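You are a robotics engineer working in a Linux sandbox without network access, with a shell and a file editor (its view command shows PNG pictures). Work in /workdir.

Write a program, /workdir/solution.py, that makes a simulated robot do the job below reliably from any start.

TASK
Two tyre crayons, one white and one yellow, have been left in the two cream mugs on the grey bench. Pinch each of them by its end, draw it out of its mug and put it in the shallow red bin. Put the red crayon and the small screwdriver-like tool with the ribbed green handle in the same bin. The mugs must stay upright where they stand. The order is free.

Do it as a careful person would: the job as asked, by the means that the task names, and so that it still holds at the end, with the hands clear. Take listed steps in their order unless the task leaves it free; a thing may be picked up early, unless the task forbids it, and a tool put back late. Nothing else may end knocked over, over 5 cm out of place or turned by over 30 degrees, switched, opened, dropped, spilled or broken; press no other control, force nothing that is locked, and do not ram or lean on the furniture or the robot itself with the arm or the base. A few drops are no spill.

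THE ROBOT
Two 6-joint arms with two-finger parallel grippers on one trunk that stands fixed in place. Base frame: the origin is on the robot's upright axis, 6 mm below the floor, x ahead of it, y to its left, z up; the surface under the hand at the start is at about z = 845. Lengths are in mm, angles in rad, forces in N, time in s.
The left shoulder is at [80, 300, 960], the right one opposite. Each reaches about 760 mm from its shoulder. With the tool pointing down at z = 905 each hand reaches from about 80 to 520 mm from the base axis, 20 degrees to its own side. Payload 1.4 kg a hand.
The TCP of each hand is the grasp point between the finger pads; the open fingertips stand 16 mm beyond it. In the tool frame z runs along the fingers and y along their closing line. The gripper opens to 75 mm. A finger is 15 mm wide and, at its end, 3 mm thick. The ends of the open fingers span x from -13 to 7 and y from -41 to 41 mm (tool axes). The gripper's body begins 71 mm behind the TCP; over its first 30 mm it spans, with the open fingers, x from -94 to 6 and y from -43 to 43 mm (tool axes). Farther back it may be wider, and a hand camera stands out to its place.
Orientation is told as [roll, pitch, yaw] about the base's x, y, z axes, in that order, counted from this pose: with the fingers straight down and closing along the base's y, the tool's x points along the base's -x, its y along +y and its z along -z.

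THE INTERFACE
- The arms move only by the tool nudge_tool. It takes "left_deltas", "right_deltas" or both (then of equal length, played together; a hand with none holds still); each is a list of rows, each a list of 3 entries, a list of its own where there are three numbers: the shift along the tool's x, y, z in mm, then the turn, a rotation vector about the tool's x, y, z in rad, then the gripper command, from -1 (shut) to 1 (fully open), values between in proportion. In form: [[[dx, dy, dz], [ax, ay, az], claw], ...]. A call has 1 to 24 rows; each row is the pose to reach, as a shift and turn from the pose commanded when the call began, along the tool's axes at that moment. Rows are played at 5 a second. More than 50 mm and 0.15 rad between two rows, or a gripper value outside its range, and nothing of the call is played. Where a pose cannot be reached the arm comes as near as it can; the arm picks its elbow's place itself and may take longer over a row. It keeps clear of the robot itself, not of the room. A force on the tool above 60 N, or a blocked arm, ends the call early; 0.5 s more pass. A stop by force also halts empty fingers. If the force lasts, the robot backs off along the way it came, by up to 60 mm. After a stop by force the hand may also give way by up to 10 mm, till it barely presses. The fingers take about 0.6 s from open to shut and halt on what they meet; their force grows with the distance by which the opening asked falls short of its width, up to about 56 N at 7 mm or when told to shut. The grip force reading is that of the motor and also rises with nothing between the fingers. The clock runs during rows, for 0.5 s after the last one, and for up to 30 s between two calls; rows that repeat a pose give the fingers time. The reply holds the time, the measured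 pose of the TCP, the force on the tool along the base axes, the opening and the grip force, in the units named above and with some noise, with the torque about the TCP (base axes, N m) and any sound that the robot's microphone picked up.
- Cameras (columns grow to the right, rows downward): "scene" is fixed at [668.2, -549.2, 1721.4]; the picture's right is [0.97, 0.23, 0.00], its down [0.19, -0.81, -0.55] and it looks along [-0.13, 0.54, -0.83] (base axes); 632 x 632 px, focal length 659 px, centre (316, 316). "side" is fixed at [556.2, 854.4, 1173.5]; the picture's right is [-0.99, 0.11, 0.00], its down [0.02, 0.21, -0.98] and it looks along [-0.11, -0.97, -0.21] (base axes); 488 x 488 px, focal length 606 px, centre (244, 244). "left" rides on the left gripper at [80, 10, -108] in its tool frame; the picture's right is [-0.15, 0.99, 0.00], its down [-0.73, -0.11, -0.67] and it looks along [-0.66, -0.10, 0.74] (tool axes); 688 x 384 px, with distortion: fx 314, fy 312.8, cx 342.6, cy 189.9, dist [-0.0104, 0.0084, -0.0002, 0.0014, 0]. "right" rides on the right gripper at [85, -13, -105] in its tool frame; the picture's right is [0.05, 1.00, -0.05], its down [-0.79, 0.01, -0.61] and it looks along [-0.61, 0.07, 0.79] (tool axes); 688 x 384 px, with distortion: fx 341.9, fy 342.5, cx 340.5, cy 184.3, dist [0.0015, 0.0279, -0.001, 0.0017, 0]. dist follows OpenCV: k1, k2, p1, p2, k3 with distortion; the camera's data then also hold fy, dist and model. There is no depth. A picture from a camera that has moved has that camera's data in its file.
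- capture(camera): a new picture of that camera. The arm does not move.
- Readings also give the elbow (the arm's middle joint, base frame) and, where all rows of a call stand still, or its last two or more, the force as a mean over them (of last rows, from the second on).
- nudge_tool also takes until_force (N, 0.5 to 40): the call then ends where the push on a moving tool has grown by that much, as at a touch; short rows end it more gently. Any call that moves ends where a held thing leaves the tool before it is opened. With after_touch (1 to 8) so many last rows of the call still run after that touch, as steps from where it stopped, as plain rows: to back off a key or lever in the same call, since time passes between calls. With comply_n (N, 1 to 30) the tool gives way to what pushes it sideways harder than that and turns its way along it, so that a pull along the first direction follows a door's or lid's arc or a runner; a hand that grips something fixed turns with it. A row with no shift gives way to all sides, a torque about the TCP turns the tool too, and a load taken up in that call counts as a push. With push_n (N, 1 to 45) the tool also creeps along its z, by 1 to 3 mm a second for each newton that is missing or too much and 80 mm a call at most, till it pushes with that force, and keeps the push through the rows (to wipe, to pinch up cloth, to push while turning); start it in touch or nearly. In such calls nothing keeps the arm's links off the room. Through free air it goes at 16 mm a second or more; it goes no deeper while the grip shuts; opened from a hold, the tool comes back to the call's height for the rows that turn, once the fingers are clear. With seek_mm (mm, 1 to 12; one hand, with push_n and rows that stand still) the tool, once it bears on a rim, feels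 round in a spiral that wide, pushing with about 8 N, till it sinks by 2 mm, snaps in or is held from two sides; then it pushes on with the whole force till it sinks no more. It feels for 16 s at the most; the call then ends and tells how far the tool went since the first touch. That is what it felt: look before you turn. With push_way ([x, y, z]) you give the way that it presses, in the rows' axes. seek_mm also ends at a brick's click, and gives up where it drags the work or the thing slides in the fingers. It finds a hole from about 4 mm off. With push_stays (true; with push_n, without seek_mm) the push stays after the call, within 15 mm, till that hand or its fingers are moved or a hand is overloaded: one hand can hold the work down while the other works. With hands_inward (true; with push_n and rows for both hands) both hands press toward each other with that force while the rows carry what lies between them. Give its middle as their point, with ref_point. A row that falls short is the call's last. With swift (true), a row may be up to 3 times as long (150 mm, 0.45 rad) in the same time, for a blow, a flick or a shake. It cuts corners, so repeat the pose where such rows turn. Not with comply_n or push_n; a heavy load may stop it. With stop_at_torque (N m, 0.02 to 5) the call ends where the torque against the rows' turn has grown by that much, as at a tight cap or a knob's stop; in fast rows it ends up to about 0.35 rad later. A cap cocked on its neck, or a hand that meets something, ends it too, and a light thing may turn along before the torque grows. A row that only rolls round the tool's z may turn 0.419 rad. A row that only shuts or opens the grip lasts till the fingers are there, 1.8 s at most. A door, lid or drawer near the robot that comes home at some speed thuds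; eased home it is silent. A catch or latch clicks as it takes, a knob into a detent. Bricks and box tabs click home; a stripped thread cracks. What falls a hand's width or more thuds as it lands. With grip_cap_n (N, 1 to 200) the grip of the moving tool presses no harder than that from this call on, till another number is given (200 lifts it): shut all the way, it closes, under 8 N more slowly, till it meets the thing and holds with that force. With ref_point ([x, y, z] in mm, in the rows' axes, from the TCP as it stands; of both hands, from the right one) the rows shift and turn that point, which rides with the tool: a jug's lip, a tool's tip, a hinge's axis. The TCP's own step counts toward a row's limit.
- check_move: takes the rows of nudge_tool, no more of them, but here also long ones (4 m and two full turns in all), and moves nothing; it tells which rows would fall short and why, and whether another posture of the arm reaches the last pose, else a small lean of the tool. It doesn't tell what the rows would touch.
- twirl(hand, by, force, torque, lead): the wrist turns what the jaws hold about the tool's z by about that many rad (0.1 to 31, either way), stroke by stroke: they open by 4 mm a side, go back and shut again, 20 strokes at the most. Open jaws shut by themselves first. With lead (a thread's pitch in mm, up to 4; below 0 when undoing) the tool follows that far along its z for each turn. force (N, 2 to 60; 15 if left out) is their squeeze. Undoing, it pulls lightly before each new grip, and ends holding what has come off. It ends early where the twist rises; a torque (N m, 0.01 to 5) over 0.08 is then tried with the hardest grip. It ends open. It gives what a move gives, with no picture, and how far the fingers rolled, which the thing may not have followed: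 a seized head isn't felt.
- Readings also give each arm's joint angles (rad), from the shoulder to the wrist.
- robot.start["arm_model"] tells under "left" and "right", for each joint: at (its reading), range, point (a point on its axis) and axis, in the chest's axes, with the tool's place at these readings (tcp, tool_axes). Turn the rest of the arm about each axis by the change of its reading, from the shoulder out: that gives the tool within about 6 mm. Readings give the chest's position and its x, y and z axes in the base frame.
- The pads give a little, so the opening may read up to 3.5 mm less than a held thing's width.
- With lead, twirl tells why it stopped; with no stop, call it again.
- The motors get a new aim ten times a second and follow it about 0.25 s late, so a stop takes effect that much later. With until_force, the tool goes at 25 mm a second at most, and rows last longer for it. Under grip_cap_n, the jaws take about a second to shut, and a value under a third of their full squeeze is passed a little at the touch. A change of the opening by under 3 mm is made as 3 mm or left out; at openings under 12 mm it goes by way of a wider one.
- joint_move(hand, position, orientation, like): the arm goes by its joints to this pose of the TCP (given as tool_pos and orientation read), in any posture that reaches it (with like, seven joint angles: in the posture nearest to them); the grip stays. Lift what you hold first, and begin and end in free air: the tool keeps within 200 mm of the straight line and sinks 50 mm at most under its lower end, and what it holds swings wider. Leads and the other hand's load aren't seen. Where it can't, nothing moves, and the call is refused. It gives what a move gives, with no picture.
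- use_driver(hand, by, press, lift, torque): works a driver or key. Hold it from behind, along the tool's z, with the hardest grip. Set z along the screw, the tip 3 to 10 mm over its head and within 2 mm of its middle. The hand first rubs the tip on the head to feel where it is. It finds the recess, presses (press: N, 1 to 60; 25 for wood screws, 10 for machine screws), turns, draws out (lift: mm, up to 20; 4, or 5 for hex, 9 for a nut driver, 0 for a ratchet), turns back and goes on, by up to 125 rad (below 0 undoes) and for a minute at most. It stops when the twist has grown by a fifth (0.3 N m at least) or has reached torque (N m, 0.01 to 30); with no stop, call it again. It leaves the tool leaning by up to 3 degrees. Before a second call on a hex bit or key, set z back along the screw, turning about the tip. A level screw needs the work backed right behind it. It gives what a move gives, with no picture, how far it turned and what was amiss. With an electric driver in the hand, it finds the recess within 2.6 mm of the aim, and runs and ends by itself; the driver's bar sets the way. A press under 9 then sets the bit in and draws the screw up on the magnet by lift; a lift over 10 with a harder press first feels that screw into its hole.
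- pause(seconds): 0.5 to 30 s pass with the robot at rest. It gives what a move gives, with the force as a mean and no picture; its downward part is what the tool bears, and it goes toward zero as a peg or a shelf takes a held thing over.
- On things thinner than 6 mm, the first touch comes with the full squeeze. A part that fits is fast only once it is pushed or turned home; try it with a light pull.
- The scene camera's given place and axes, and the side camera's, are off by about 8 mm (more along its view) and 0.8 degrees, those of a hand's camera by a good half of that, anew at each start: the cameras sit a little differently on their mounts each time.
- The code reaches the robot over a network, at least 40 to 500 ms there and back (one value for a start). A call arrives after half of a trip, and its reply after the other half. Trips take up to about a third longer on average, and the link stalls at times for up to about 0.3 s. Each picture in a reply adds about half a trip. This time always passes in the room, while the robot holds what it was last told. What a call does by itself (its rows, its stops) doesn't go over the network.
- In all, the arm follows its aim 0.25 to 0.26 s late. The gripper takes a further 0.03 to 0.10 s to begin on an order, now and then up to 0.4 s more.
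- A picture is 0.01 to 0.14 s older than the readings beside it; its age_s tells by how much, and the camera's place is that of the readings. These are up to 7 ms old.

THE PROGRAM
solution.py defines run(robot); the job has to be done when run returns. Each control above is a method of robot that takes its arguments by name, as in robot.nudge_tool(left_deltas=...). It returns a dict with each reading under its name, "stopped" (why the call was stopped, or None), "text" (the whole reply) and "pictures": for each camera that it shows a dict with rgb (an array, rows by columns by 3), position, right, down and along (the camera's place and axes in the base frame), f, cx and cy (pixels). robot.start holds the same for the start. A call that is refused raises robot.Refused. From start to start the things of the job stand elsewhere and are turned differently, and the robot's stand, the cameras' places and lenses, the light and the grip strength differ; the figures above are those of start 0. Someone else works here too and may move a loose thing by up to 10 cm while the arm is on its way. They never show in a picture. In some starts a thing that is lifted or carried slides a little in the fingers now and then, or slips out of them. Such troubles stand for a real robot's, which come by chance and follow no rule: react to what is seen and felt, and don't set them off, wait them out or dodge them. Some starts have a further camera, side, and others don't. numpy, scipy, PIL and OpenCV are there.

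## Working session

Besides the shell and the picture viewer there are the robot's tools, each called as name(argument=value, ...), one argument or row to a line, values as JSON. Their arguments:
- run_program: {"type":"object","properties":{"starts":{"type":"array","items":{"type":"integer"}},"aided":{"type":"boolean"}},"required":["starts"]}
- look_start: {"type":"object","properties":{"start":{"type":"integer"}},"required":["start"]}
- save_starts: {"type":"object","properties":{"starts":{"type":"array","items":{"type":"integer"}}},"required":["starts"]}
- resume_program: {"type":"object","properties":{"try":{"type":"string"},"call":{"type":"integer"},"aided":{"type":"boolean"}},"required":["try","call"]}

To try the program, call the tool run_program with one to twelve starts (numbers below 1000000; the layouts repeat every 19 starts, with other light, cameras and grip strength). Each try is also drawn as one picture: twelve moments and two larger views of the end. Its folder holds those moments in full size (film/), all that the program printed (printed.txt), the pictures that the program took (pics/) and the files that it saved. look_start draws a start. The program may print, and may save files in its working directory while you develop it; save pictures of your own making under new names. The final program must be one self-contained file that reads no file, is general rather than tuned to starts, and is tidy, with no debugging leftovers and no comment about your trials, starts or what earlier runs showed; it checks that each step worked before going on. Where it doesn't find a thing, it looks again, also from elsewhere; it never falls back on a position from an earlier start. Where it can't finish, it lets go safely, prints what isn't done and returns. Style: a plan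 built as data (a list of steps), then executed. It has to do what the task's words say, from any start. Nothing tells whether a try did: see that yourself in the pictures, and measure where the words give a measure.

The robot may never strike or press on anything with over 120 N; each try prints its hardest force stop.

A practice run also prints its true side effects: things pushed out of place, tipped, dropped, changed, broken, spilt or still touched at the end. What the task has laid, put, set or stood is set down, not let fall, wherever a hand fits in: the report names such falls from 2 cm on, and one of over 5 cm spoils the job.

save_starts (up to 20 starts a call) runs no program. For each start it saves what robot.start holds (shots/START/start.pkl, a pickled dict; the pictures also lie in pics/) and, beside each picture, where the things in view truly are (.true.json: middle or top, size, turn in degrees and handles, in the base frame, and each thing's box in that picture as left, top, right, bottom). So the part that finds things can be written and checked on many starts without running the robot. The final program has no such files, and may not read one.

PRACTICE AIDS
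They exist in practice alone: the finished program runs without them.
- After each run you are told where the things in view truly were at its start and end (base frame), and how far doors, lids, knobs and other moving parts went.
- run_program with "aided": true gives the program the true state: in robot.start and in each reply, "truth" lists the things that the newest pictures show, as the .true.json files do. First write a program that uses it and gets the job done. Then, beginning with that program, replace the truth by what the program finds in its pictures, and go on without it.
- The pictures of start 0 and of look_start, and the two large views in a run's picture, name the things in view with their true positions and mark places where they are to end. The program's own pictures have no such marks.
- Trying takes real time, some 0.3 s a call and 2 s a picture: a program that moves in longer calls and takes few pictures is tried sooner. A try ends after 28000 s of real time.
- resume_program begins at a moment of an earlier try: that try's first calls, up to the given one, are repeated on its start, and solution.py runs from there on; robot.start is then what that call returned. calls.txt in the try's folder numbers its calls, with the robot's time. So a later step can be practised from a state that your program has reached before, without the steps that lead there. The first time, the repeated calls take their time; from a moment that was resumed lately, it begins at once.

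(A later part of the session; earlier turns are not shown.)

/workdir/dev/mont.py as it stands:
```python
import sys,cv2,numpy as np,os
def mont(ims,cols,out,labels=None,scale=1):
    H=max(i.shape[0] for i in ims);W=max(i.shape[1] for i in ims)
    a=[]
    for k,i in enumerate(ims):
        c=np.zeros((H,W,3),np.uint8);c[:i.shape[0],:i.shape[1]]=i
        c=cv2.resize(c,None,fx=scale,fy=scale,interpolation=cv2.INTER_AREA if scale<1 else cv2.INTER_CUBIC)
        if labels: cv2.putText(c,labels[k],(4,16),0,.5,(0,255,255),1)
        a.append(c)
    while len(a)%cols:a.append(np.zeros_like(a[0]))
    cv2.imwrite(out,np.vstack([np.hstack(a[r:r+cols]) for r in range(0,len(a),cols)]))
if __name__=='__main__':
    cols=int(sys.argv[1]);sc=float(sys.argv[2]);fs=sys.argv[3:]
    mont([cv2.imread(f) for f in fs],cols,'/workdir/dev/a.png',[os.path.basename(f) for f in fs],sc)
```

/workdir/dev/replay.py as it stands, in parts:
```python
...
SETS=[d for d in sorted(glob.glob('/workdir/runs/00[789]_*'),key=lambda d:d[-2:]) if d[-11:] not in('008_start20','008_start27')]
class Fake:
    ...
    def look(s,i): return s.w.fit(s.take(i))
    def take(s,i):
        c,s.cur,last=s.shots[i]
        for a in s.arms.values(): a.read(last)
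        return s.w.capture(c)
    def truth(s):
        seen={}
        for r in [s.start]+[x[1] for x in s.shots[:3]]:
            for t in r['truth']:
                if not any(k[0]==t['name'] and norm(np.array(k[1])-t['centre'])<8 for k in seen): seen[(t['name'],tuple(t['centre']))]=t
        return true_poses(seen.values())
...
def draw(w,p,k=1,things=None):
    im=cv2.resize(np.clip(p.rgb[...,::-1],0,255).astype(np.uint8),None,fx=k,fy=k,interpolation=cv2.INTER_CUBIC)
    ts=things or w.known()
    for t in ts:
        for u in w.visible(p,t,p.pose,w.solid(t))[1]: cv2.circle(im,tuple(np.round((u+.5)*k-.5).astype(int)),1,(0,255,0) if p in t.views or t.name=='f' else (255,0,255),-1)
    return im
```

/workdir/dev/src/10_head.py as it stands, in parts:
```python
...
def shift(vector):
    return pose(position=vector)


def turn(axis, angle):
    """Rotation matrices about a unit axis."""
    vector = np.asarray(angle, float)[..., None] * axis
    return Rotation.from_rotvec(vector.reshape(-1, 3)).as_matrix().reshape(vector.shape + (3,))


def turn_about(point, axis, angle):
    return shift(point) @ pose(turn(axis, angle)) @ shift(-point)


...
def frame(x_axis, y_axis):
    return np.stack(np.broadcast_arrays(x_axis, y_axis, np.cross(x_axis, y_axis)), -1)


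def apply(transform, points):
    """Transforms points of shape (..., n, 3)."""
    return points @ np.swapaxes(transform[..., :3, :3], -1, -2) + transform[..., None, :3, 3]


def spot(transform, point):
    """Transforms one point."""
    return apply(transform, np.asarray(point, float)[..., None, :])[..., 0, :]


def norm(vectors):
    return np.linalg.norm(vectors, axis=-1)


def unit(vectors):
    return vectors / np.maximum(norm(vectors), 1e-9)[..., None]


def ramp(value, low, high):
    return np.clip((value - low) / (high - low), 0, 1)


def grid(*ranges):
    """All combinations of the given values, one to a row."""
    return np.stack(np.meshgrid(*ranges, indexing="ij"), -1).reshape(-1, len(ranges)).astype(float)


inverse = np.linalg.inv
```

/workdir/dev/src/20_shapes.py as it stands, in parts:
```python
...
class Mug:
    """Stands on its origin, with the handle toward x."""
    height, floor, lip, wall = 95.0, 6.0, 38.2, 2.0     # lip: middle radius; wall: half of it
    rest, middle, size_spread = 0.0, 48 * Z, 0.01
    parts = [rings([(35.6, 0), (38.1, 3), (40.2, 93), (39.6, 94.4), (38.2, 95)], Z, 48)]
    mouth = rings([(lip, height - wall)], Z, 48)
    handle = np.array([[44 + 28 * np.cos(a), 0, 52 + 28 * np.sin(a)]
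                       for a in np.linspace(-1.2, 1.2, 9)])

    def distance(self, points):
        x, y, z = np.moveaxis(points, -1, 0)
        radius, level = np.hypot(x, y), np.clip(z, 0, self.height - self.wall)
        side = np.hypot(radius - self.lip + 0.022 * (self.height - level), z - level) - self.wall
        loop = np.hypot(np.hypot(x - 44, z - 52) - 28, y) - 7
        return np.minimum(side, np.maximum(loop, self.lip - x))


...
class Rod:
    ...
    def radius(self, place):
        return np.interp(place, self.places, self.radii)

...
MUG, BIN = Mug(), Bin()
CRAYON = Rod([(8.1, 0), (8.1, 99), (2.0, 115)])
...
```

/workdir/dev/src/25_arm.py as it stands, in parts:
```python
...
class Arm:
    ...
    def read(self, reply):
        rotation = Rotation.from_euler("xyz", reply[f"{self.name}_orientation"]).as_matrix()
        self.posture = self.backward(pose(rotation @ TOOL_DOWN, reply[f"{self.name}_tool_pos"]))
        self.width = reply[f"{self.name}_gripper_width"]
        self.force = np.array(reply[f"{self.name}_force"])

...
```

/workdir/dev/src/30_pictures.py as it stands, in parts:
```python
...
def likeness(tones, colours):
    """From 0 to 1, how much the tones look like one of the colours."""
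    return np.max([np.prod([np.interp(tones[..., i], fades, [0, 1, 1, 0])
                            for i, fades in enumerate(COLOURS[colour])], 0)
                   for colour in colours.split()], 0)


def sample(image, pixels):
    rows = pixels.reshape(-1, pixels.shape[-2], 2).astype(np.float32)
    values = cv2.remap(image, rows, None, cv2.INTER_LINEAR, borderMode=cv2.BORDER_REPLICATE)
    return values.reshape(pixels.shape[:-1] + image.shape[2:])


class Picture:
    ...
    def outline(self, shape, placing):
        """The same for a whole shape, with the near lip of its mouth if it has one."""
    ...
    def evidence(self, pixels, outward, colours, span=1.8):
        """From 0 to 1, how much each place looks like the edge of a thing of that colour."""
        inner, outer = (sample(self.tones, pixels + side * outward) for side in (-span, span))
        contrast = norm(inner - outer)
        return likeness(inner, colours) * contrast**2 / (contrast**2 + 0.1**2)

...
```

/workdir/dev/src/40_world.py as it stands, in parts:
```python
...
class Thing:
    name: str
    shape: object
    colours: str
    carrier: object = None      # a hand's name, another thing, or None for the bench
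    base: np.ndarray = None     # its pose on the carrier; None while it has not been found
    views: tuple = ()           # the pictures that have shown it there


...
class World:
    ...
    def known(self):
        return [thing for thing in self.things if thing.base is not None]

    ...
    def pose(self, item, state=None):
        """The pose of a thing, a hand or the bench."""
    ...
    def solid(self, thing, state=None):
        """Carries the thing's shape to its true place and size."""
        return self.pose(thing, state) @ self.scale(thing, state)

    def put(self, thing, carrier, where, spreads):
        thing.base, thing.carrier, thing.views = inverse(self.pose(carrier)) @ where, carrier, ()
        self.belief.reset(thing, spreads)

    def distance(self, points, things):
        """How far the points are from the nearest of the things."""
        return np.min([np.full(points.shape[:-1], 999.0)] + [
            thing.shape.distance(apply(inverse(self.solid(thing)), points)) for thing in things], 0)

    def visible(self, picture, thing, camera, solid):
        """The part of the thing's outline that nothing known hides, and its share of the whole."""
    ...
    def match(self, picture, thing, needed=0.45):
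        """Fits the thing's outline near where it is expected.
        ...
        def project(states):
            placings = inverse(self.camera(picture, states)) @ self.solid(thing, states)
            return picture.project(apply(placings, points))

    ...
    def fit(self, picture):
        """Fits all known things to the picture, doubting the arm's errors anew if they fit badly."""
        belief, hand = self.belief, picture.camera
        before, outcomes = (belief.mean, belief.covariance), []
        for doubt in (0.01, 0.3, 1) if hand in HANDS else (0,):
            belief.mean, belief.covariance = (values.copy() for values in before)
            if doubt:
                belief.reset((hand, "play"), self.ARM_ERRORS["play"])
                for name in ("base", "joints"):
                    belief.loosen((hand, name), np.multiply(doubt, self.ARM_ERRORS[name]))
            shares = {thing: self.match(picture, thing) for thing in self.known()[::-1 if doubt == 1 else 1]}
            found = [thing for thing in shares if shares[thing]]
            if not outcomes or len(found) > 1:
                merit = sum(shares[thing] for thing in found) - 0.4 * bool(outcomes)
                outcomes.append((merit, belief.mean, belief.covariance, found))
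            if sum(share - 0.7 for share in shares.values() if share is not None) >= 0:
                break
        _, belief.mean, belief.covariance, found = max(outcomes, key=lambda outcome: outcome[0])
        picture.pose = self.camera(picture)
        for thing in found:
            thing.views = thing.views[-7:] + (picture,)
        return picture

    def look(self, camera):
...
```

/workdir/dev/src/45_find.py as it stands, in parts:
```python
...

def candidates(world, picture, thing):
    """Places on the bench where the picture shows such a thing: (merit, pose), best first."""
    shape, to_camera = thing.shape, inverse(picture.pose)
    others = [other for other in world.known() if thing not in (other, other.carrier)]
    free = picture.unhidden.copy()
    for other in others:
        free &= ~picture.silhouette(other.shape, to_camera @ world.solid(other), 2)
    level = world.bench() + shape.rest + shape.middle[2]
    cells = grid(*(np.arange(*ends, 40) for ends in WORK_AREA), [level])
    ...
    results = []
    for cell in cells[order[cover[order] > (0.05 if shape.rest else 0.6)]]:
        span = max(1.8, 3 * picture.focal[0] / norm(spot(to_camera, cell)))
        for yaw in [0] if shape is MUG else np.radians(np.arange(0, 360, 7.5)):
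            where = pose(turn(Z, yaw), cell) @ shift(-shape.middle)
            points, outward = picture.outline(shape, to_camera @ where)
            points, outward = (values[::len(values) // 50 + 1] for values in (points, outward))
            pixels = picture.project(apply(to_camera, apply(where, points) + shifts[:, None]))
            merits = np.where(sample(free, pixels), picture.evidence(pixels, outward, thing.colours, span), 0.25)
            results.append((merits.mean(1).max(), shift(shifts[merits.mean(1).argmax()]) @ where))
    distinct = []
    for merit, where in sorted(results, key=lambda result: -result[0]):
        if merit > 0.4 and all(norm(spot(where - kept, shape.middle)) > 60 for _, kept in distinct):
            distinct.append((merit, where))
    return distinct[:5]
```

```bash
cd /workdir && python3 - <<'E'
s=open('dev/src/45_find.py').read()
s=s.replace('''            merits = np.where(sample(free, pixels), picture.evidence(pixels, outward, thing.colours, span), 0.25)
            results.append((merits.mean(1).max(), shift(shifts[merits.mean(1).argmax()]) @ where))
''','''            merits = picture.evidence(pixels, outward, thing.colours, span)
            if thing.colours not in ("cream", "white"):
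                merits *= 1 - likeness(sample(picture.tones, pixels + 2.5 * span * outward), thing.colours)
            merits = np.where(sample(free, pixels), merits, 0.25).mean(1)
            where = shift(shifts[merits.argmax()]) @ where
            results.append((merits.max() * (hollowness(picture, where) if shape is MUG else 1), where))
''')
s=s.replace('''def candidates(''','''def hollowness(picture, where):
    """From 0 to 1, how much the top of a mug there looks open: darker than its lip, and cream."""
    inside, lip = (np.median(sample(picture.tones, picture.project(apply(inverse(picture.pose) @ where, ring))), 0)
                   for ring in (MUG.mouth * [0.5, 0.5, 1], MUG.mouth))
    return ramp(lip[0] - inside[0], -0.05, 0.1) * ramp(inside[2] + inside[1] / 2, 0.02, 0.08)


def candidates(''')
s=s.replace("merit > 0.4 and","merit > 0.55 and").replace("return distinct[:5]","return distinct[:3]")
s+='''def discover(world, picture, thing):
    """Searches the newest picture of a camera for the thing; tells whether it was found."""
    belief = world.belief
    before = thing.carrier, thing.base, thing.views, belief.mean.copy(), belief.covariance.copy()
    for _, where in candidates(world, picture, thing):
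        world.put(thing, None, where, world.FREE)
        if world.match(picture, thing, 0.6):
            thing.views = (picture,)
            return True
    thing.carrier, thing.base, thing.views, belief.mean, belief.covariance = before
    return False


def check_ends(world, thing):
    """Turns the bin or a lying rod end for end if the pictures speak for that."""
    flip = turn_about(np.concatenate(thing.shape.parts).max(0) / 2 * X * bool(thing.shape.rest), Z, np.pi)
    merits = [0, 0]
    for picture, (index, change) in itertools.product(thing.views, enumerate((pose(), flip))):
        _, pixels, outward, _ = world.visible(picture, thing, picture.pose, world.solid(thing) @ change)
        if len(pixels):
            merits[index] += picture.evidence(pixels, outward, thing.colours).mean()
    if merits[1] > merits[0]:
        views = thing.views
        world.put(thing, thing.carrier, world.pose(thing) @ flip, np.multiply(world.FREE, 0.3))
        thing.views = views


'''
open('dev/src/45_find.py','w').write(s)
E
cat > dev/t4.py <<'E'
from replay import *
from multiprocessing import Pool
def survey(d,log=None):
    f=Fake(d);w=f.w;f.take(0);f.take(1);f.ps=[];f.out=out=[]
    for i in (2,3,4,5,8,9,10,6,7,11,12):
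        p=f.look(i);f.ps.append(p)
        for t in w.things[:5]:
            if t.base is None and discover(w,p,t) and i!=2: out.append('%s found in %d'%(t.name,i))
            if t.base is not None and t.shape is not MUG:
                b=t.base;check_ends(w,t)
                if b is not t.base: out.append('%s flip %d'%(t.name,i))
            if t.base is not None and p not in t.views and w.visible(p,t,p.pose,w.solid(t))[3]>.6: out.append('%s miss %d'%(t.name,i))
    w.mugs.sort(key=lambda m:-w.pose(m)[1,3]);w.mugs[0].name,w.mugs[1].name='left mug','right mug'
    return f
def one(d):
    t0=time.process_time();f=survey(d);w=f.w;tr=f.truth()
    A=np.array([spot(w.pose(t),t.shape.middle) for t in w.known()]);B=np.array([spot(tr[t.name],t.shape.middle) for t in w.known()])
    R=Rotation.align_vectors(B-B.mean(0),A-A.mean(0))[0]
    e=norm(R.apply(A-A.mean(0))-B+B.mean(0));yaw=[int(round(np.degrees(Rotation.from_matrix(w.pose(t)[:3,:3].T@tr[t.name][:3,:3]).as_rotvec()[2]))) for t in w.known() if t.shape is not MUG]
    print(d[-2:],'%.1fs'%(time.process_time()-t0),(B-A).mean(0).round(0),e.round(1),yaw,np.array([w.belief.get((t,'size'))[0]*100 for t in w.known()]).round(1),'%.1f'%(tr['binsize'][0]/1.53-100),f.out,flush=True)
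    mont([draw(w,p)[:384] for p in f.ps[1:]],3,'/tmp/o_%s.png'%d[-2:])
    ims=[]
    for m in w.mugs:
        T=pose(R.inv().as_matrix()@tr[m.name][:3,:3],w.pose(m)[:3,3])
        for p in m.views:
            v=spot(inverse(T),p.pose[:3,3])
            if abs(v[0]-50)<.3*norm(v) and norm(v)<380:
                G=np.dstack(np.meshgrid(np.arange(20,100,.25),np.arange(105,0,-.25)));G=np.dstack([G[...,0],0*G[...,0],G[...,1]])
                ims.append((v[2]/norm(v),sample(p.rgb,p.project(apply(inverse(p.pose)@T,G)))[...,::-1].astype(np.uint8)))
    return ims
if __name__=='__main__':
    r=sorted(sum(Pool(2).map(one,SETS,1),[]),key=lambda a:a[0]);ims=[]
    for _,im in r[:10]:
        im=im.copy()
        for x,_,z in MUG.handle: cv2.circle(im,(int((x-20)*4),int((105-z)*4)),2,(0,0,255),-1)
        for x in range(20,100,10):
            for z in range(10,105,10): cv2.circle(im,((x-20)*4,(105-z)*4),1,(0,255,0),-1)
        ims.append(im)
    mont(ims,5,'/workdir/dev/a.png')
E
python3 dev/t4.py
```

```text
20 3.8s [-0. -1. -2.] [0.5 1.  1.1 0.3 0.5] [0, -1, 0] [-0.4  0.4  0.4 -0.3 -0.3] 0.0 []
19 3.9s [4. 6. 0.] [0.4 1.7 1.2 2.1 2.3] [0, 0, 1] [ 4.1  0.7  0.6 -0.5 -0.6] 3.9 []
21 3.3s [14.  2.  2.] [14.5  8.1 21.6 36.5  6.9] [0, 180, 180] [-2.4  0.4  0.1 -0.7 -0.5] -1.3 ['red crayon flip 2', 'green tool flip 5', 'green tool miss 6']
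22 4.2s [ 3. 10.  3.] [0.9 1.1 1.4 0.7 0.9] [0, 0, 0] [ 2.3  0.4  0.2  0.1 -1.5] 3.3 ['right mug found in 3']
23 3.4s [-0. 20. -1.] [1.7 2.9 2.3 1.4 4.7] [0, 0, -180] [-2.9  0.4  0.7 -0.3  0.1] -2.0 ['red crayon flip 2', 'right mug found in 3']
24 5.0s [30. -3. -0.] [ 4.9  4.7  9.8 15.5 10. ] [0, -179, 178] [-0.9  0.5  0.4  0.3 -1. ] -0.7 ['green tool flip 2', 'red bin flip 3', 'right mug miss 3', 'red crayon flip 3', 'red bin flip 5', 'red crayon flip 8', 'green tool miss 9', 'red crayon flip 9']
26 3.9s [ 5. -4.  5.] [0.9 1.3 0.7 1.4 1.6] [0, 1, 1] [ 2.1  0.6  0.6 -0.4 -0.4] 2.6 []
27 3.6s [4. 2. 1.] [0.4 2.4 0.9 2.2 1.7] [0, -1, -1] [-0.2  0.5  0.3 -0.1 -0.5] 0.0 []
28 3.2s [-4. 12.  4.] [0.7 2.5 2.2 2.2 2.1] [0, 0, 0] [ 2.6  0.6  0.8 -0.4 -0.6] 3.3 ['red crayon flip 2', 'right mug found in 3']
29 4.3s [-6.  1. -0.] [1.7 2.2 0.7 1.9 4.2] [-1, 0, 180] [ 1.7  0.2  0.8  0.  -0.2] 2.6 ['green tool flip 2', 'red crayon flip 2', 'green tool flip 3', 'green tool miss 3']
30 4.1s [ 3. -4. -1.] [0.8 0.4 2.4 3.2 0.5] [0, 0, 0] [ 1.7  0.2 -0.  -0.1 -1.1] 2.6 []
31 4.3s [-9. 15. 10.] [1.  3.4 4.2 3.6 5. ] [1, 0, 1] [-2.3  1.6  1.6  0.3 -0.2] -2.6 ['red bin found in 4']
32 4.0s [ 3. 12.  2.] [ 7.5 12.  13.  40.5 13.7] [0, 179, 1] [-2.5  0.5  0.7 -0.6 -2.5] -2.0 ['red bin flip 2', 'green tool flip 4', 'green tool miss 5', 'red crayon miss 5', 'right mug found in 8', 'red crayon flip 8', 'red crayon flip 10', 'red crayon flip 6']
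33 3.5s [-11.  12.  11.] [1.  3.8 4.2 4.3 4.2] [1, 1, 0] [ 1.2  1.4  1.4  0.3 -0.8] 0.7 []
34 3.7s [ 4. -5.  2.] [0.4 1.7 1.1 0.9 2.8] [0, -1, 0] [ 0.   0.6  0.6  0.  -0.6] 0.7 []
35 4.0s [11.  6. -3.] [0.9 1.  1.4 0.5 1. ] [0, 1, 0] [-2.2 -0.2  0.1 -0.2 -1. ] -0.7 []
36 4.6s [ 19. -19.   7.] [0.7 0.6 1.6 0.5 1.5] [0, 0, 0] [-1.2  0.3  0.8 -0.3 -1.1] -0.7 ['right mug found in 4']
37 3.6s [  3. -13.  -1.] [0.5 2.2 2.6 2.7 1.7] [-1, 0, 0] [ 2.4  0.5  0.5 -0.8 -0.3] 3.3 ['red crayon flip 2', 'red crayon flip 3']
t6 3.8s [-5. -3. -4.] [0.1 1.7 1.5 1.  1.6] [-1, 0, 0] [ 0.6  0.4  0.4 -0.2 -0.7] 1.3 ['green tool flip 2', 'green tool flip 3', 'green tool miss 3']
```

View /workdir/dev/a.png

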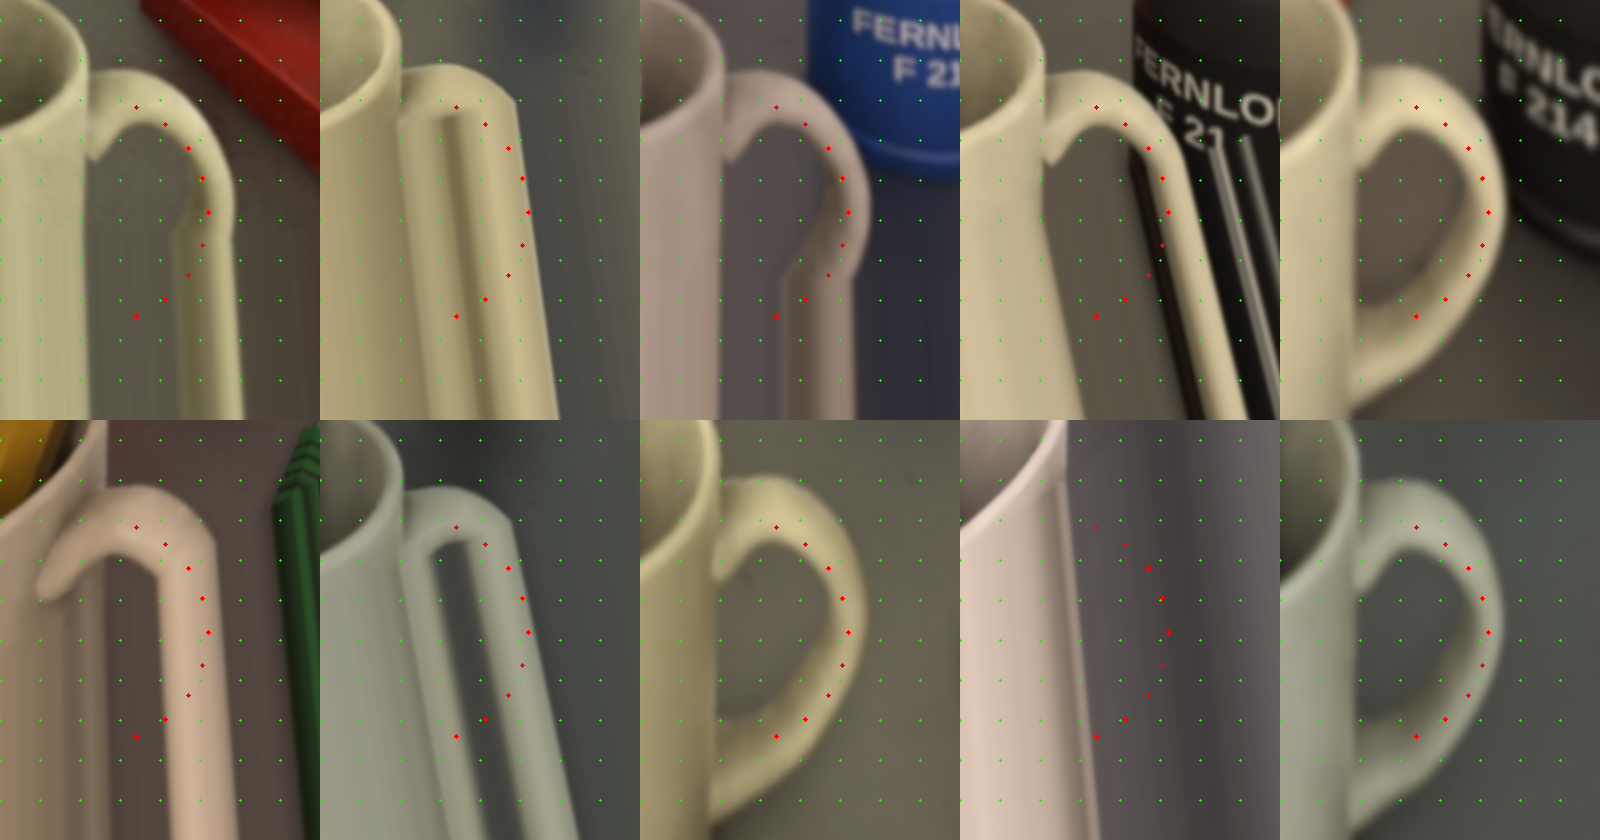

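```bash
cd /workdir && python3 - <<'E'
s=open('dev/src/20_shapes.py').read()
i=s.index('    handle = np.array');j=s.index('    def distance',i)
s=s[:i]+'''    handle = np.array([[x, 0.0, z] for x, z in ((48, 79), (54, 81), (59, 80), (63, 77), (69, 67),
                                                (72, 55), (69, 42), (63, 31), (54, 21))])

'''+s[j:]
s=s.replace("np.hypot(np.hypot(x - 44, z - 52) - 28, y) - 7","np.hypot(np.hypot(x - 41, z - 51) - 32, y) - 7")
open('dev/src/20_shapes.py','w').write(s)
s=open('dev/src/40_world.py').read()
s=s.replace("    views: tuple = ()           # the pictures that have shown it there","    views: dict = None          # the last pictures that showed it, each with its pose in them")
s=s.replace("@ where, carrier, ()","@ where, carrier, {}")
s=s.replace('''            thing.views = thing.views[-7:] + (picture,)
        return picture
''','''            self.note(picture, thing)
        return picture

    def note(self, picture, thing):
        thing.views = dict(list(thing.views.items())[-7:])
        thing.views[picture] = inverse(self.camera(picture)) @ self.pose(thing)
''')
s=s.replace('''    def distance(self, points, things):''','''    def correct(self, thing, change):
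        """Moves the estimate of a thing in its own frame and keeps its pictures."""
        views = {picture: placing @ change for picture, placing in thing.views.items()}
        self.put(thing, thing.carrier, self.pose(thing) @ change, np.multiply(self.FREE, 0.25))
        thing.views = views

    def distance(self, points, things):''')
open('dev/src/40_world.py','w').write(s)
s=open('dev/src/45_find.py').read()
s=s.replace("            thing.views = (picture,)\n","            world.note(picture, thing)\n")
s=s[:s.index('def check_ends')]+'''def check_ends(world, thing):
    """Turns the bin or a lying rod end for end if its pictures speak for that."""
    flip = turn_about(thing.shape.middle, Z, np.pi)
    changes = [pose()] + [shift(step * X) @ flip for step in ((4, 10, 16) if thing.shape is CRAYON else (0,))]
    merits = np.zeros(len(changes))
    for (picture, placing), (index, change) in itertools.product(thing.views.items(), enumerate(changes)):
        camera = world.pose(thing) @ inverse(placing)
        _, pixels, outward, _ = world.visible(picture, thing, camera, world.solid(thing) @ change)
        if len(pixels):
            merits[index] += (picture.evidence(pixels, outward, thing.colours) - 0.5).sum()
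    if merits.argmax():
        world.correct(thing, changes[merits.argmax()])


def hidden_by_mug(points, eye):
    """Whether a mug at the origin hides the points from an eye above them."""
    ray = eye - points
    a, b = (ray[..., :2]**2).sum(-1), (ray * points)[..., :2].sum(-1)
    square = b**2 - a * ((points[..., :2]**2).sum(-1) - (MUG.lip - 1)**2)
    first, second = ((-b + sign * np.sqrt(np.abs(square))) / a for sign in (-1, 1))
    crossing = np.where(first > 0, first, second)
    return (square > 0) & (crossing > 0) & (points[..., 2] + crossing * ray[..., 2] < MUG.height + 1)


def tube_merits(views, poses, centres, radii, colours):
    """How well a tube at a mug fits the mug's pictures, for each pose in the mug's frame."""
    tangents = unit(np.gradient(centres, axis=0)) @ np.swapaxes(poses[:, :3, :3], 1, 2)
    centres, merits = apply(poses, centres), np.zeros(len(poses))
    for picture, placing in views.items():
        eye, middles = inverse(placing)[:3, 3], picture.project(apply(placing, centres))
        zoom = picture.focal[0] / norm(eye - MUG.height * Z)
        for side in (-1, 1):
            points = centres + side * radii[:, None] * unit(np.cross(tangents, eye - centres))
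            pixels = picture.project(apply(placing, points))
            shown = sample(picture.unhidden, pixels) * ~hidden_by_mug(points, eye)
            evidence = picture.evidence(pixels, unit(pixels - middles), colours, max(1.8, 1.5 * zoom))
            merits += zoom * ((evidence - 0.35) * shown).sum(1)
    return merits


def find_handle(world, mug):
    turns = pose(turn(Z, np.radians(np.arange(0, 360, 3))))
    merits = tube_merits(mug.views, turns, MUG.handle, np.full(len(MUG.handle), 5.8), "cream")
    world.correct(mug, turns[merits.argmax()])


def leaning_poses():
    """All ways in which a crayon can stand in a mug and lean on its lip."""
    ways = grid(np.radians(np.arange(0, 360, 4)), np.arange(-28, 13, 4), np.arange(-18, 19, 6))
    heading, x, y = ways[norm(ways[:, 1:]) < 29].T
    foot = np.stack([x, y, MUG.floor + 2.6 - 0.07 * x], -1)
    reach = MUG.lip * X + (MUG.height - MUG.wall) * Z - foot
    across = unit(np.cross(unit(reach), Y))
    clear = (CRAYON.radius(norm(reach)) + MUG.wall) / norm(reach)
    axis = unit(unit(reach) + clear[:, None] * across)
    return pose(turn(Z, heading)) @ pose(frame(axis, unit(np.cross(Z, axis))), foot)


def find_in_mug(mug, colours):
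    """The best merit and pose for a crayon of that colour in the mug."""
    poses, places = leaning_poses(), np.array([50, 58, 66, 74, 80, 86, 91, 96, 101, 105, 109, 113])
    merits = tube_merits(mug.views, poses, places[:, None] * X, CRAYON.radius(places), colours)
    return merits.max(), poses[merits.argmax()], merits, poses


'''
open('dev/src/45_find.py','w').write(s)
s=open('dev/t4.py').read()
s=s[:s.index('    ims=[]\n    for m in w.mugs')]+'''    ims=[];o=''
    for m,c,col in zip(w.mugs,tr['crayons'],('white','yellow')):
        find_handle(w,m);o+=' | h%4d'%np.degrees(Rotation.from_matrix(w.pose(m)[:3,:3].T@tr[m.name][:3,:3]).as_rotvec()[2])
        t0=time.process_time();b,T,ms,Ps=find_in_mug(m,col);dt=time.process_time()-t0;b2=find_in_mug(m,'white' if col=='yellow' else 'yellow')[0]
        far=norm(spot(Ps-T,100*X))>14
        o+=' %s %.0f (2nd %.0f, other %.0f) lean %d'%(col,b,ms[far].max(),b2,np.degrees(np.arccos(T[2,0])))+' e'+str((spot(tr[m.name]@T,54*X)-c['centre'])[:2].round(0))+' top %.0f'%(spot(tr[m.name]@T,115*X)[2]-c['foot_top_z'][1])
        for p,pl in list(m.views.items()):
          if p in (f.ps[7:9] if col=='white' else f.ps[9:11]):
            c0=p.project(spot(pl,95*Z));k=110/(55*p.focal[0]/spot(pl,95*Z)[2]);A=np.c_[-k*np.eye(2),110+k*c0]
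            im=cv2.warpAffine(np.clip(p.rgb[...,::-1]*1.2,0,255).astype(np.uint8),A,(220,190),flags=cv2.INTER_CUBIC)
            P=apply(T,p.outline(CRAYON,pl@T)[0])
            for u in p.project(apply(pl,P[~hidden_by_mug(P,inverse(pl)[:3,3])])): cv2.circle(im,tuple((A@[*u,1]).round().astype(int)),1,(0,0,255),-1)
            cv2.putText(im,d[-2:],(2,12),0,.4,(0,255,255));ims.append(im)
    print('    ',d[-2:],o,'%.1fs'%dt,flush=True)
    return ims
if __name__=='__main__':
    mont(sum(Pool(2).map(one,SETS,1),[]),8,'/workdir/dev/a.png')
'''
s=s.replace("print(d[-2:],'%.1fs'%","if e.max()>5 or max(np.abs(yaw))>2: print(d[-2:],'%.1fs'%")
open('dev/t4.py','w').write(s)
E
python3 dev/t4.py
```

```text
     20  | h   0 white 26 (2nd 23, other -25) lean 15 e[ -5. -13.] top -3 | h  -2 yellow 33 (2nd 14, other 4) lean 31 e[ 1. -2.] top -14 0.3s
     19  | h   1 white 13 (2nd 11, other -24) lean 15 e[ 21. -10.] top -3 | h   2 yellow 53 (2nd 15, other 8) lean 31 e[11. -3.] top -5 0.3s
     21  | h   0 white 50 (2nd 40, other -29) lean 13 e[-10.   3.] top -1 | h  -4 yellow 46 (2nd 19, other 8) lean 21 e[7. 1.] top -5 0.3s
     22  | h   0 white 30 (2nd 10, other -19) lean 32 e[0. 1.] top -6 | h   0 yellow 57 (2nd 10, other -2) lean 18 e[0. 1.] top -4 0.3s
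     23  | h   0 white 50 (2nd 10, other -26) lean 18 e[-1.  2.] top -4 | h   0 yellow 83 (2nd 8, other 7) lean 20 e[-0.  0.] top -6 0.3s
     24  | h   0 white 74 (2nd 20, other -25) lean 22 e[-4. -1.] top -7 | h  -1 yellow 97 (2nd 12, other 14) lean 18 e[1. 1.] top -4 0.3s
     26  | h   0 white 23 (2nd 17, other -23) lean 13 e[  1. -11.] top -2 | h   1 yellow 79 (2nd 18, other -3) lean 23 e[1. 5.] top -4 0.3s
     27  | h   0 white 47 (2nd 19, other -20) lean 19 e[ 9. -6.] top -4 | h   2 yellow 49 (2nd 12, other 11) lean 18 e[-1. -1.] top -4 0.3s
     28  | h   0 white 54 (2nd 23, other -21) lean 32 e[1. 0.] top -6 | h   1 yellow 30 (2nd 12, other 6) lean 34 e[ 1. -3.] top -17 0.3s
     29  | h   0 white 43 (2nd 13, other -21) lean 20 e[-1. -1.] top -4 | h  -1 yellow 72 (2nd 11, other 3) lean 21 e[-1.  4.] top -6 0.3s
     30  | h  -1 white 67 (2nd 19, other -24) lean 32 e[ 2. -2.] top -6 | h  -1 yellow 16 (2nd 1, other 5) lean 33 e[ 3. -2.] top -15 0.3s
     31  | h   1 white 22 (2nd 16, other -15) lean 27 e[ 1. -2.] top -10 | h   1 yellow 32 (2nd 11, other 6) lean 30 e[2. 2.] top -13 0.3s
     32  | h   0 white 43 (2nd 14, other -21) lean 15 e[-2.  2.] top -3 | h   0 yellow 81 (2nd 18, other -5) lean 19 e[ 5. -2.] top -5 0.3s
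     33  | h   2 white 76 (2nd 25, other -25) lean 18 e[ 3. -2.] top -2 | h  -1 yellow 63 (2nd 22, other 11) lean 19 e[ 8. -1.] top -4 0.3s
     34  | h   0 white 23 (2nd 18, other -34) lean 34 e[-6. -7.] top -17 | h   0 yellow 81 (2nd 10, other 5) lean 23 e[-1. -1.] top -6 0.3s
     35  | h   0 white 47 (2nd 22, other -20) lean 30 e[5. 3.] top -3 | h   0 yellow 89 (2nd 8, other 10) lean 23 e[-2. -2.] top -6 0.3s
     36  | h   1 white 35 (2nd 16, other -17) lean 22 e[-3.  1.] top -4 | h  -1 yellow 65 (2nd 5, other 6) lean 22 e[-1.  0.] top -4 0.3s
     37  | h   0 white 14 (2nd 8, other -36) lean 27 e[ 5. -1.] top -10 | h  31 yellow 45 (2nd 22, other 7) lean 21 e[-6. -1.] top -5 0.3s
     t6  | h  -4 white 45 (2nd 13, other -19) lean 21 e[10. -4.] top -3 | h  34 yellow 58 (2nd 38, other 6) lean 19 e[-2.  3.] top -5 0.3s
```

View /workdir/dev/a.png

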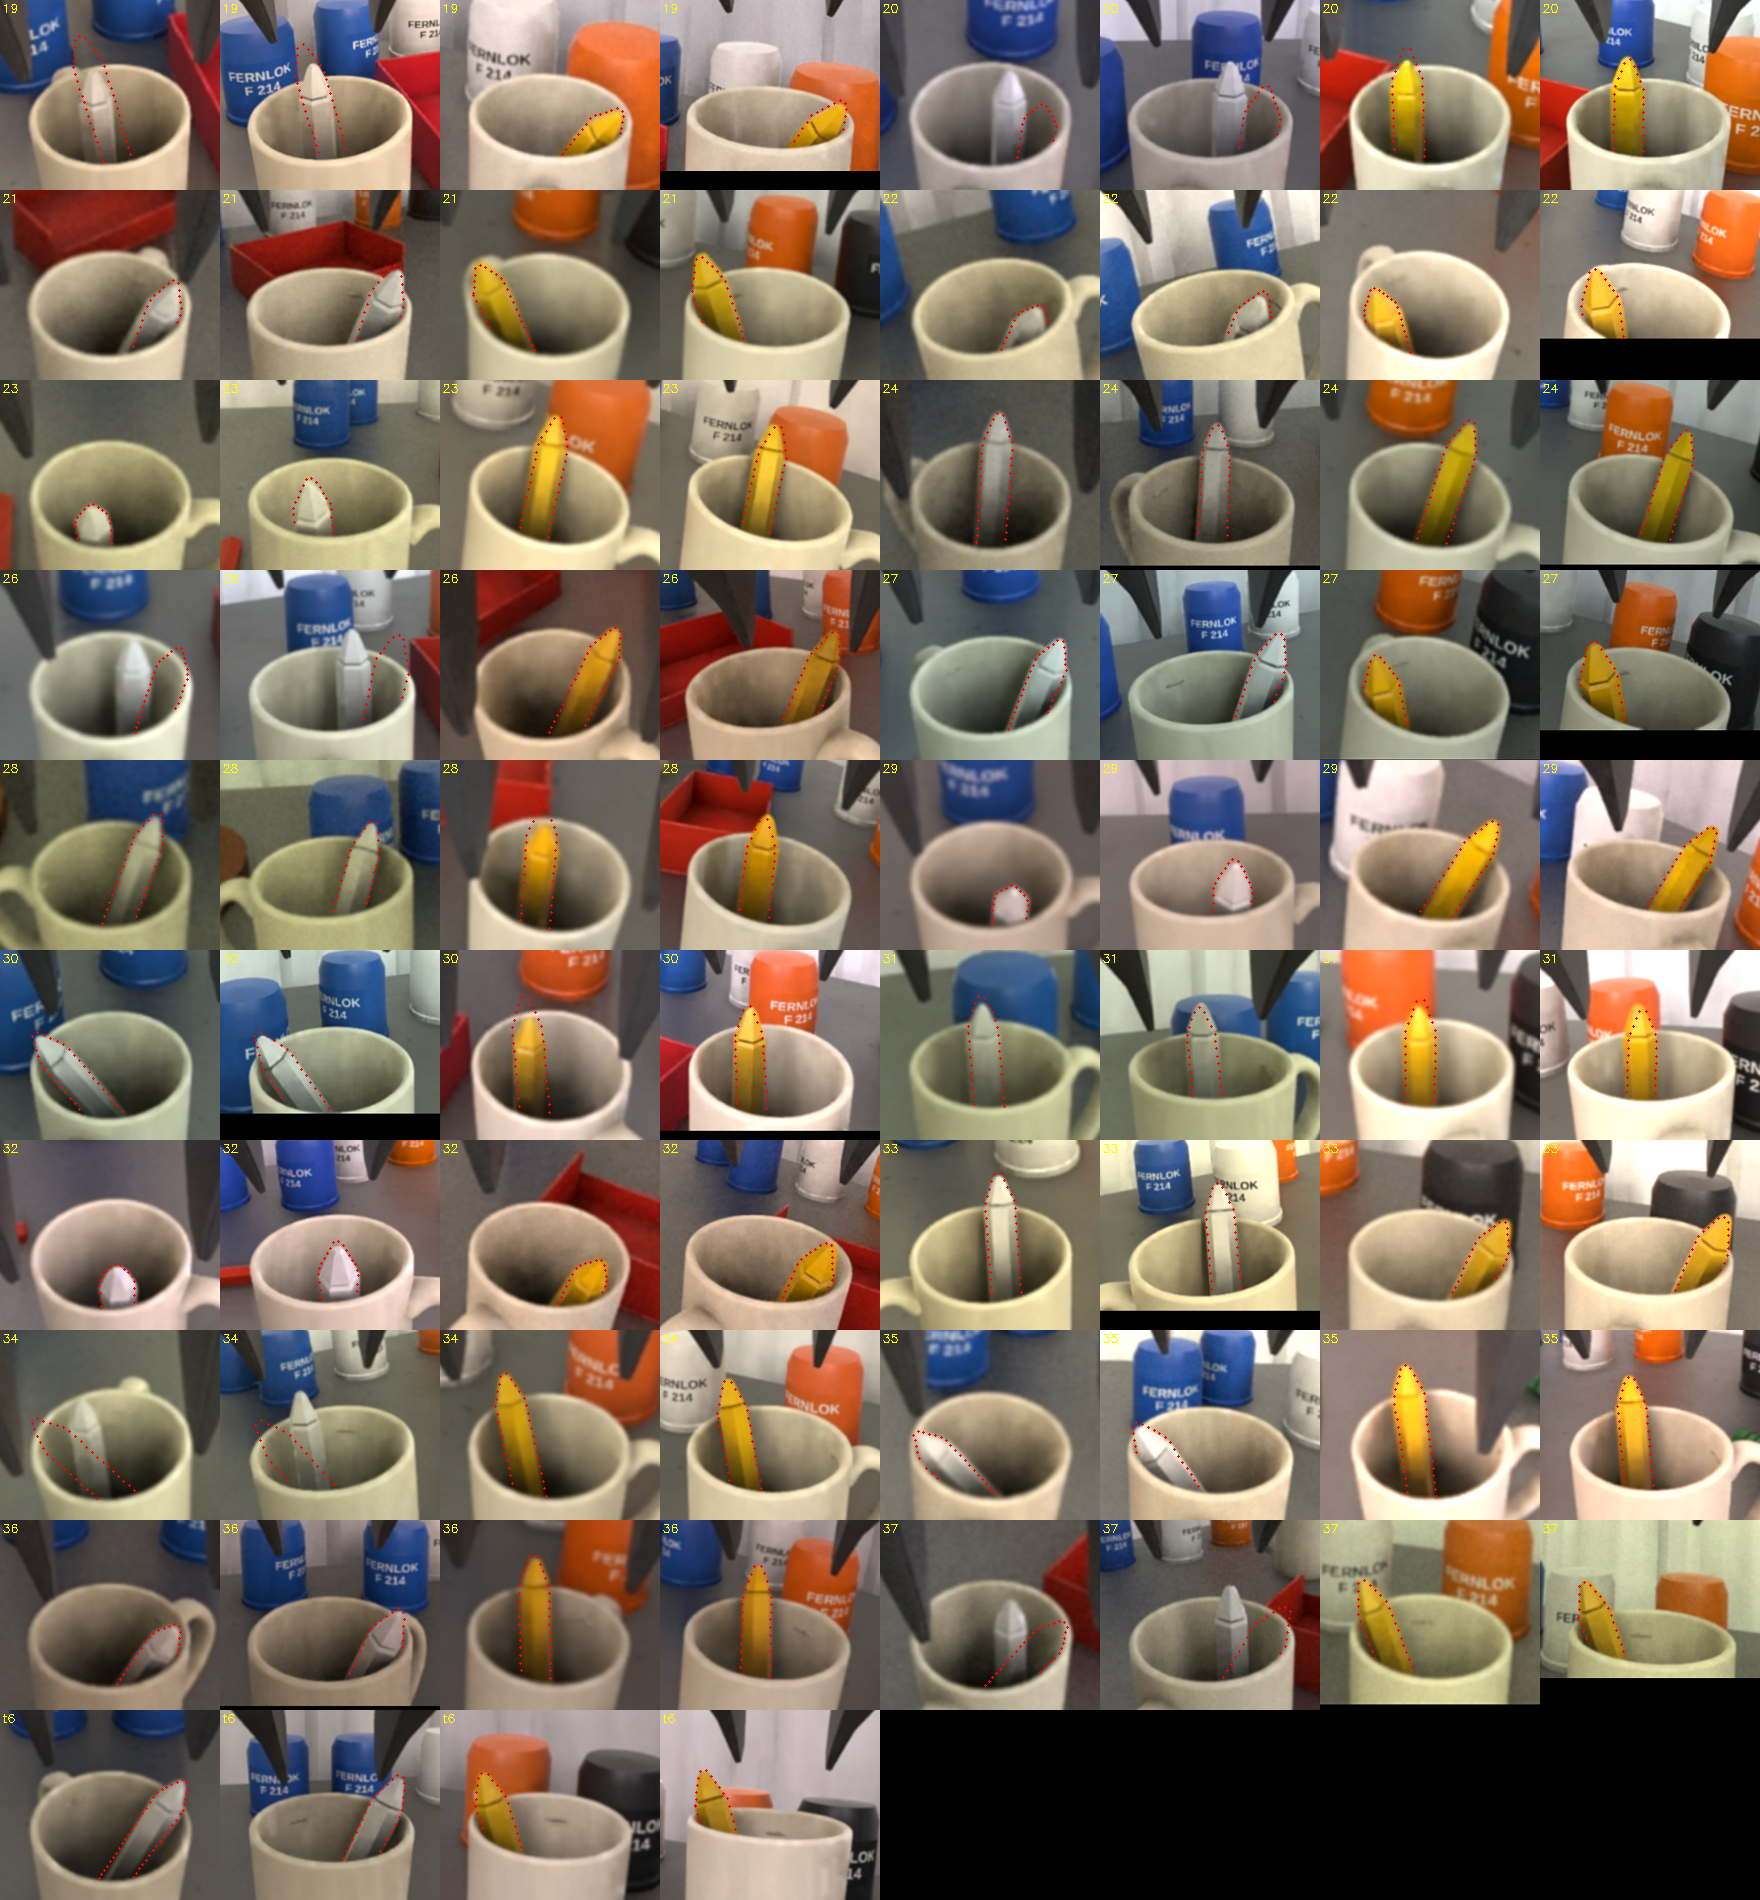

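```bash
cd /workdir && python3 - <<'E'
s=open('dev/src/20_shapes.py').read()
s=s.replace("95.0, 6.0, 38.2","95.0, 7.0, 38.2")
open('dev/src/20_shapes.py','w').write(s)
s=open('dev/src/45_find.py').read()
i=s.index('def tube_merits');j=s.index('def find_handle')
s=s[:i]+'''def tube_merits(views, poses, centres, radii, colours, pointed=False):
    """How well a tube at a mug fits the mug's pictures, for each pose in the mug's frame."""
    tangents = unit(np.gradient(centres, axis=0)) @ np.swapaxes(poses[:, :3, :3], 1, 2)
    centres, merits = apply(poses, centres), np.zeros(len(poses))
    for picture, placing in views.items():
        eye = inverse(placing)[:3, 3]
        zoom = picture.focal[0] / norm(eye - MUG.height * Z)
        sideways = radii[:, None] * unit(np.cross(tangents, eye - centres))
        borders = [(centres + sideways, centres, 1), (centres - sideways, centres, 1)]
        if pointed:
            borders.append(((centres + 2 * tangents)[:, -1:], centres[:, -1:], 4))
        for points, inner, weight in borders:
            pixels = picture.project(apply(placing, points))
            outward = unit(pixels - picture.project(apply(placing, inner)))
            shown = sample(picture.unhidden, pixels) * ~hidden_by_mug(points, eye)
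            evidence = picture.evidence(pixels, outward, colours, max(1.8, 1.5 * zoom))
            merits += weight * zoom * ((evidence - 0.35) * shown).sum(1)
    return merits


'''+s[j:]
i=s.index('def leaning_poses')
s=s[:i]+'''def standing_poses():
    """The ways in which a crayon can stand in a mug: upright, or leaning on its lip."""
    feet = grid(np.arange(-28, 29, 2), np.arange(-28, 29, 2), [MUG.floor])
    upright = pose(frame(Z, Y), feet[norm(feet[:, :2]) < 29])
    ways = grid(np.radians(np.arange(0, 360, 4)), np.arange(-28, 21, 4), np.arange(-18, 19, 6))
    heading, x, y = ways[norm(ways[:, 1:]) < 29].T
    feet = np.stack([x, y, MUG.floor + 2.4 - 0.075 * x], -1)
    reach = MUG.lip * X + (MUG.height - MUG.wall) * Z - feet
    clear = (CRAYON.radius(norm(reach)) + MUG.wall) / norm(reach)
    axes = unit(unit(reach) + clear[:, None] * unit(np.cross(reach, Y)))
    leaning = pose(turn(Z, heading)) @ pose(frame(axes, unit(np.cross(Z, axes))), feet)
    return np.concatenate([upright, leaning])


def find_in_mug(mug, colours):
    """The best merit and pose for a crayon of that colour in the mug."""
    poses, places = standing_poses(), np.array([50, 58, 66, 74, 80, 86, 91, 96, 101, 105, 109, 113])
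    merits = tube_merits(mug.views, poses, places[:, None] * X, CRAYON.radius(places), colours, True)
    return merits.max(), poses[merits.argmax()], merits, poses


'''
open('dev/src/45_find.py','w').write(s)
s=open('dev/t4.py').read()
s=s.replace("f.ps[7:9] if col=='white' else f.ps[9:11]","f.ps[7:9] if col=='white' else f.ps[10:11]").replace(",8,'/workdir/dev/a.png')",",9,'/workdir/dev/a.png',scale=.9)")
open('dev/t4.py','w').write(s)
E
python3 dev/t4.py
```

```text
     20  | h   0 white 86 (2nd 34, other -35) lean 0 e[ 1. -1.] top 0 | h  -2 yellow 107 (2nd 30, other 12) lean 0 e[ 1. -0.] top 0 0.4s
     19  | h   1 white 65 (2nd 16, other -34) lean 0 e[-1.  1.] top 0 | h   2 yellow 71 (2nd 21, other 12) lean 33 e[ 8. -1.] top -6 0.4s
     21  | h   0 white 63 (2nd 46, other -40) lean 15 e[ -1. -11.] top -2 | h  -4 yellow 56 (2nd 22, other 13) lean 21 e[8. 1.] top -4 0.4s
     22  | h   0 white 42 (2nd 15, other -28) lean 32 e[ 1. -2.] top -5 | h   0 yellow 75 (2nd 17, other 8) lean 18 e[2. 3.] top -4 0.4s
     23  | h   0 white 65 (2nd 13, other -36) lean 18 e[-1.  2.] top -4 | h   0 yellow 100 (2nd 57, other 14) lean 23 e[-2.  0.] top -6 0.4s
     24  | h   0 white 91 (2nd 35, other -34) lean 23 e[-4. -1.] top -6 | h  -1 yellow 113 (2nd 51, other 14) lean 20 e[-1.  1.] top -5 0.4s
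     26  | h   0 white 66 (2nd 30, other -32) lean 0 e[ 1. -0.] top 0 | h   1 yellow 93 (2nd 20, other 2) lean 27 e[-4.  4.] top -6 0.4s
     27  | h   0 white 61 (2nd 25, other -29) lean 19 e[ 9. -6.] top -3 | h   2 yellow 65 (2nd 12, other 20) lean 19 e[-2. -3.] top -4 0.4s
     28  | h   0 white 68 (2nd 30, other -29) lean 34 e[-2. -0.] top -7 | h   1 yellow 96 (2nd 32, other 13) lean 0 e[1. 1.] top 0 0.4s
     29  | h   0 white 59 (2nd 16, other -30) lean 20 e[-3.  1.] top -3 | h  -1 yellow 81 (2nd 19, other 5) lean 21 e[-1.  2.] top -5 0.3s
     30  | h  -1 white 85 (2nd 23, other -34) lean 34 e[ 1. -4.] top -7 | h  -1 yellow 89 (2nd 18, other 8) lean 0 e[2. 0.] top 0 0.4s
     31  | h   1 white 58 (2nd 22, other -23) lean 0 e[1. 1.] top 0 | h   1 yellow 71 (2nd 35, other 11) lean 0 e[0. 1.] top 0 0.4s
     32  | h   0 white 55 (2nd 17, other -28) lean 18 e[-0.  2.] top -3 | h   0 yellow 101 (2nd 17, other -2) lean 19 e[ 5. -2.] top -4 0.4s
     33  | h   2 white 91 (2nd 52, other -36) lean 21 e[ 1. -2.] top -3 | h  -1 yellow 76 (2nd 24, other 16) lean 24 e[-6.  4.] top -6 0.4s
     34  | h   0 white 98 (2nd 20, other -44) lean 0 e[-1.  1.] top 0 | h   0 yellow 97 (2nd 36, other 6) lean 25 e[-2. -2.] top -7 0.3s
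     35  | h   0 white 59 (2nd 25, other -27) lean 32 e[2. 1.] top -5 | h   0 yellow 107 (2nd 43, other 19) lean 23 e[-2. -2.] top -5 0.4s
     36  | h   1 white 47 (2nd 20, other -24) lean 23 e[-5.  2.] top -3 | h  -1 yellow 76 (2nd 34, other 12) lean 23 e[-1.  0.] top -3 0.4s
     37  | h   0 white 93 (2nd 23, other -49) lean 0 e[ 1. -1.] top 0 | h  31 yellow 53 (2nd 27, other 9) lean 21 e[-6. -1.] top -5 0.4s
     t6  | h  -4 white 56 (2nd 21, other -28) lean 23 e[ 9. -2.] top -4 | h  34 yellow 74 (2nd 49, other 17) lean 21 e[-1.  2.] top -5 0.4s
```

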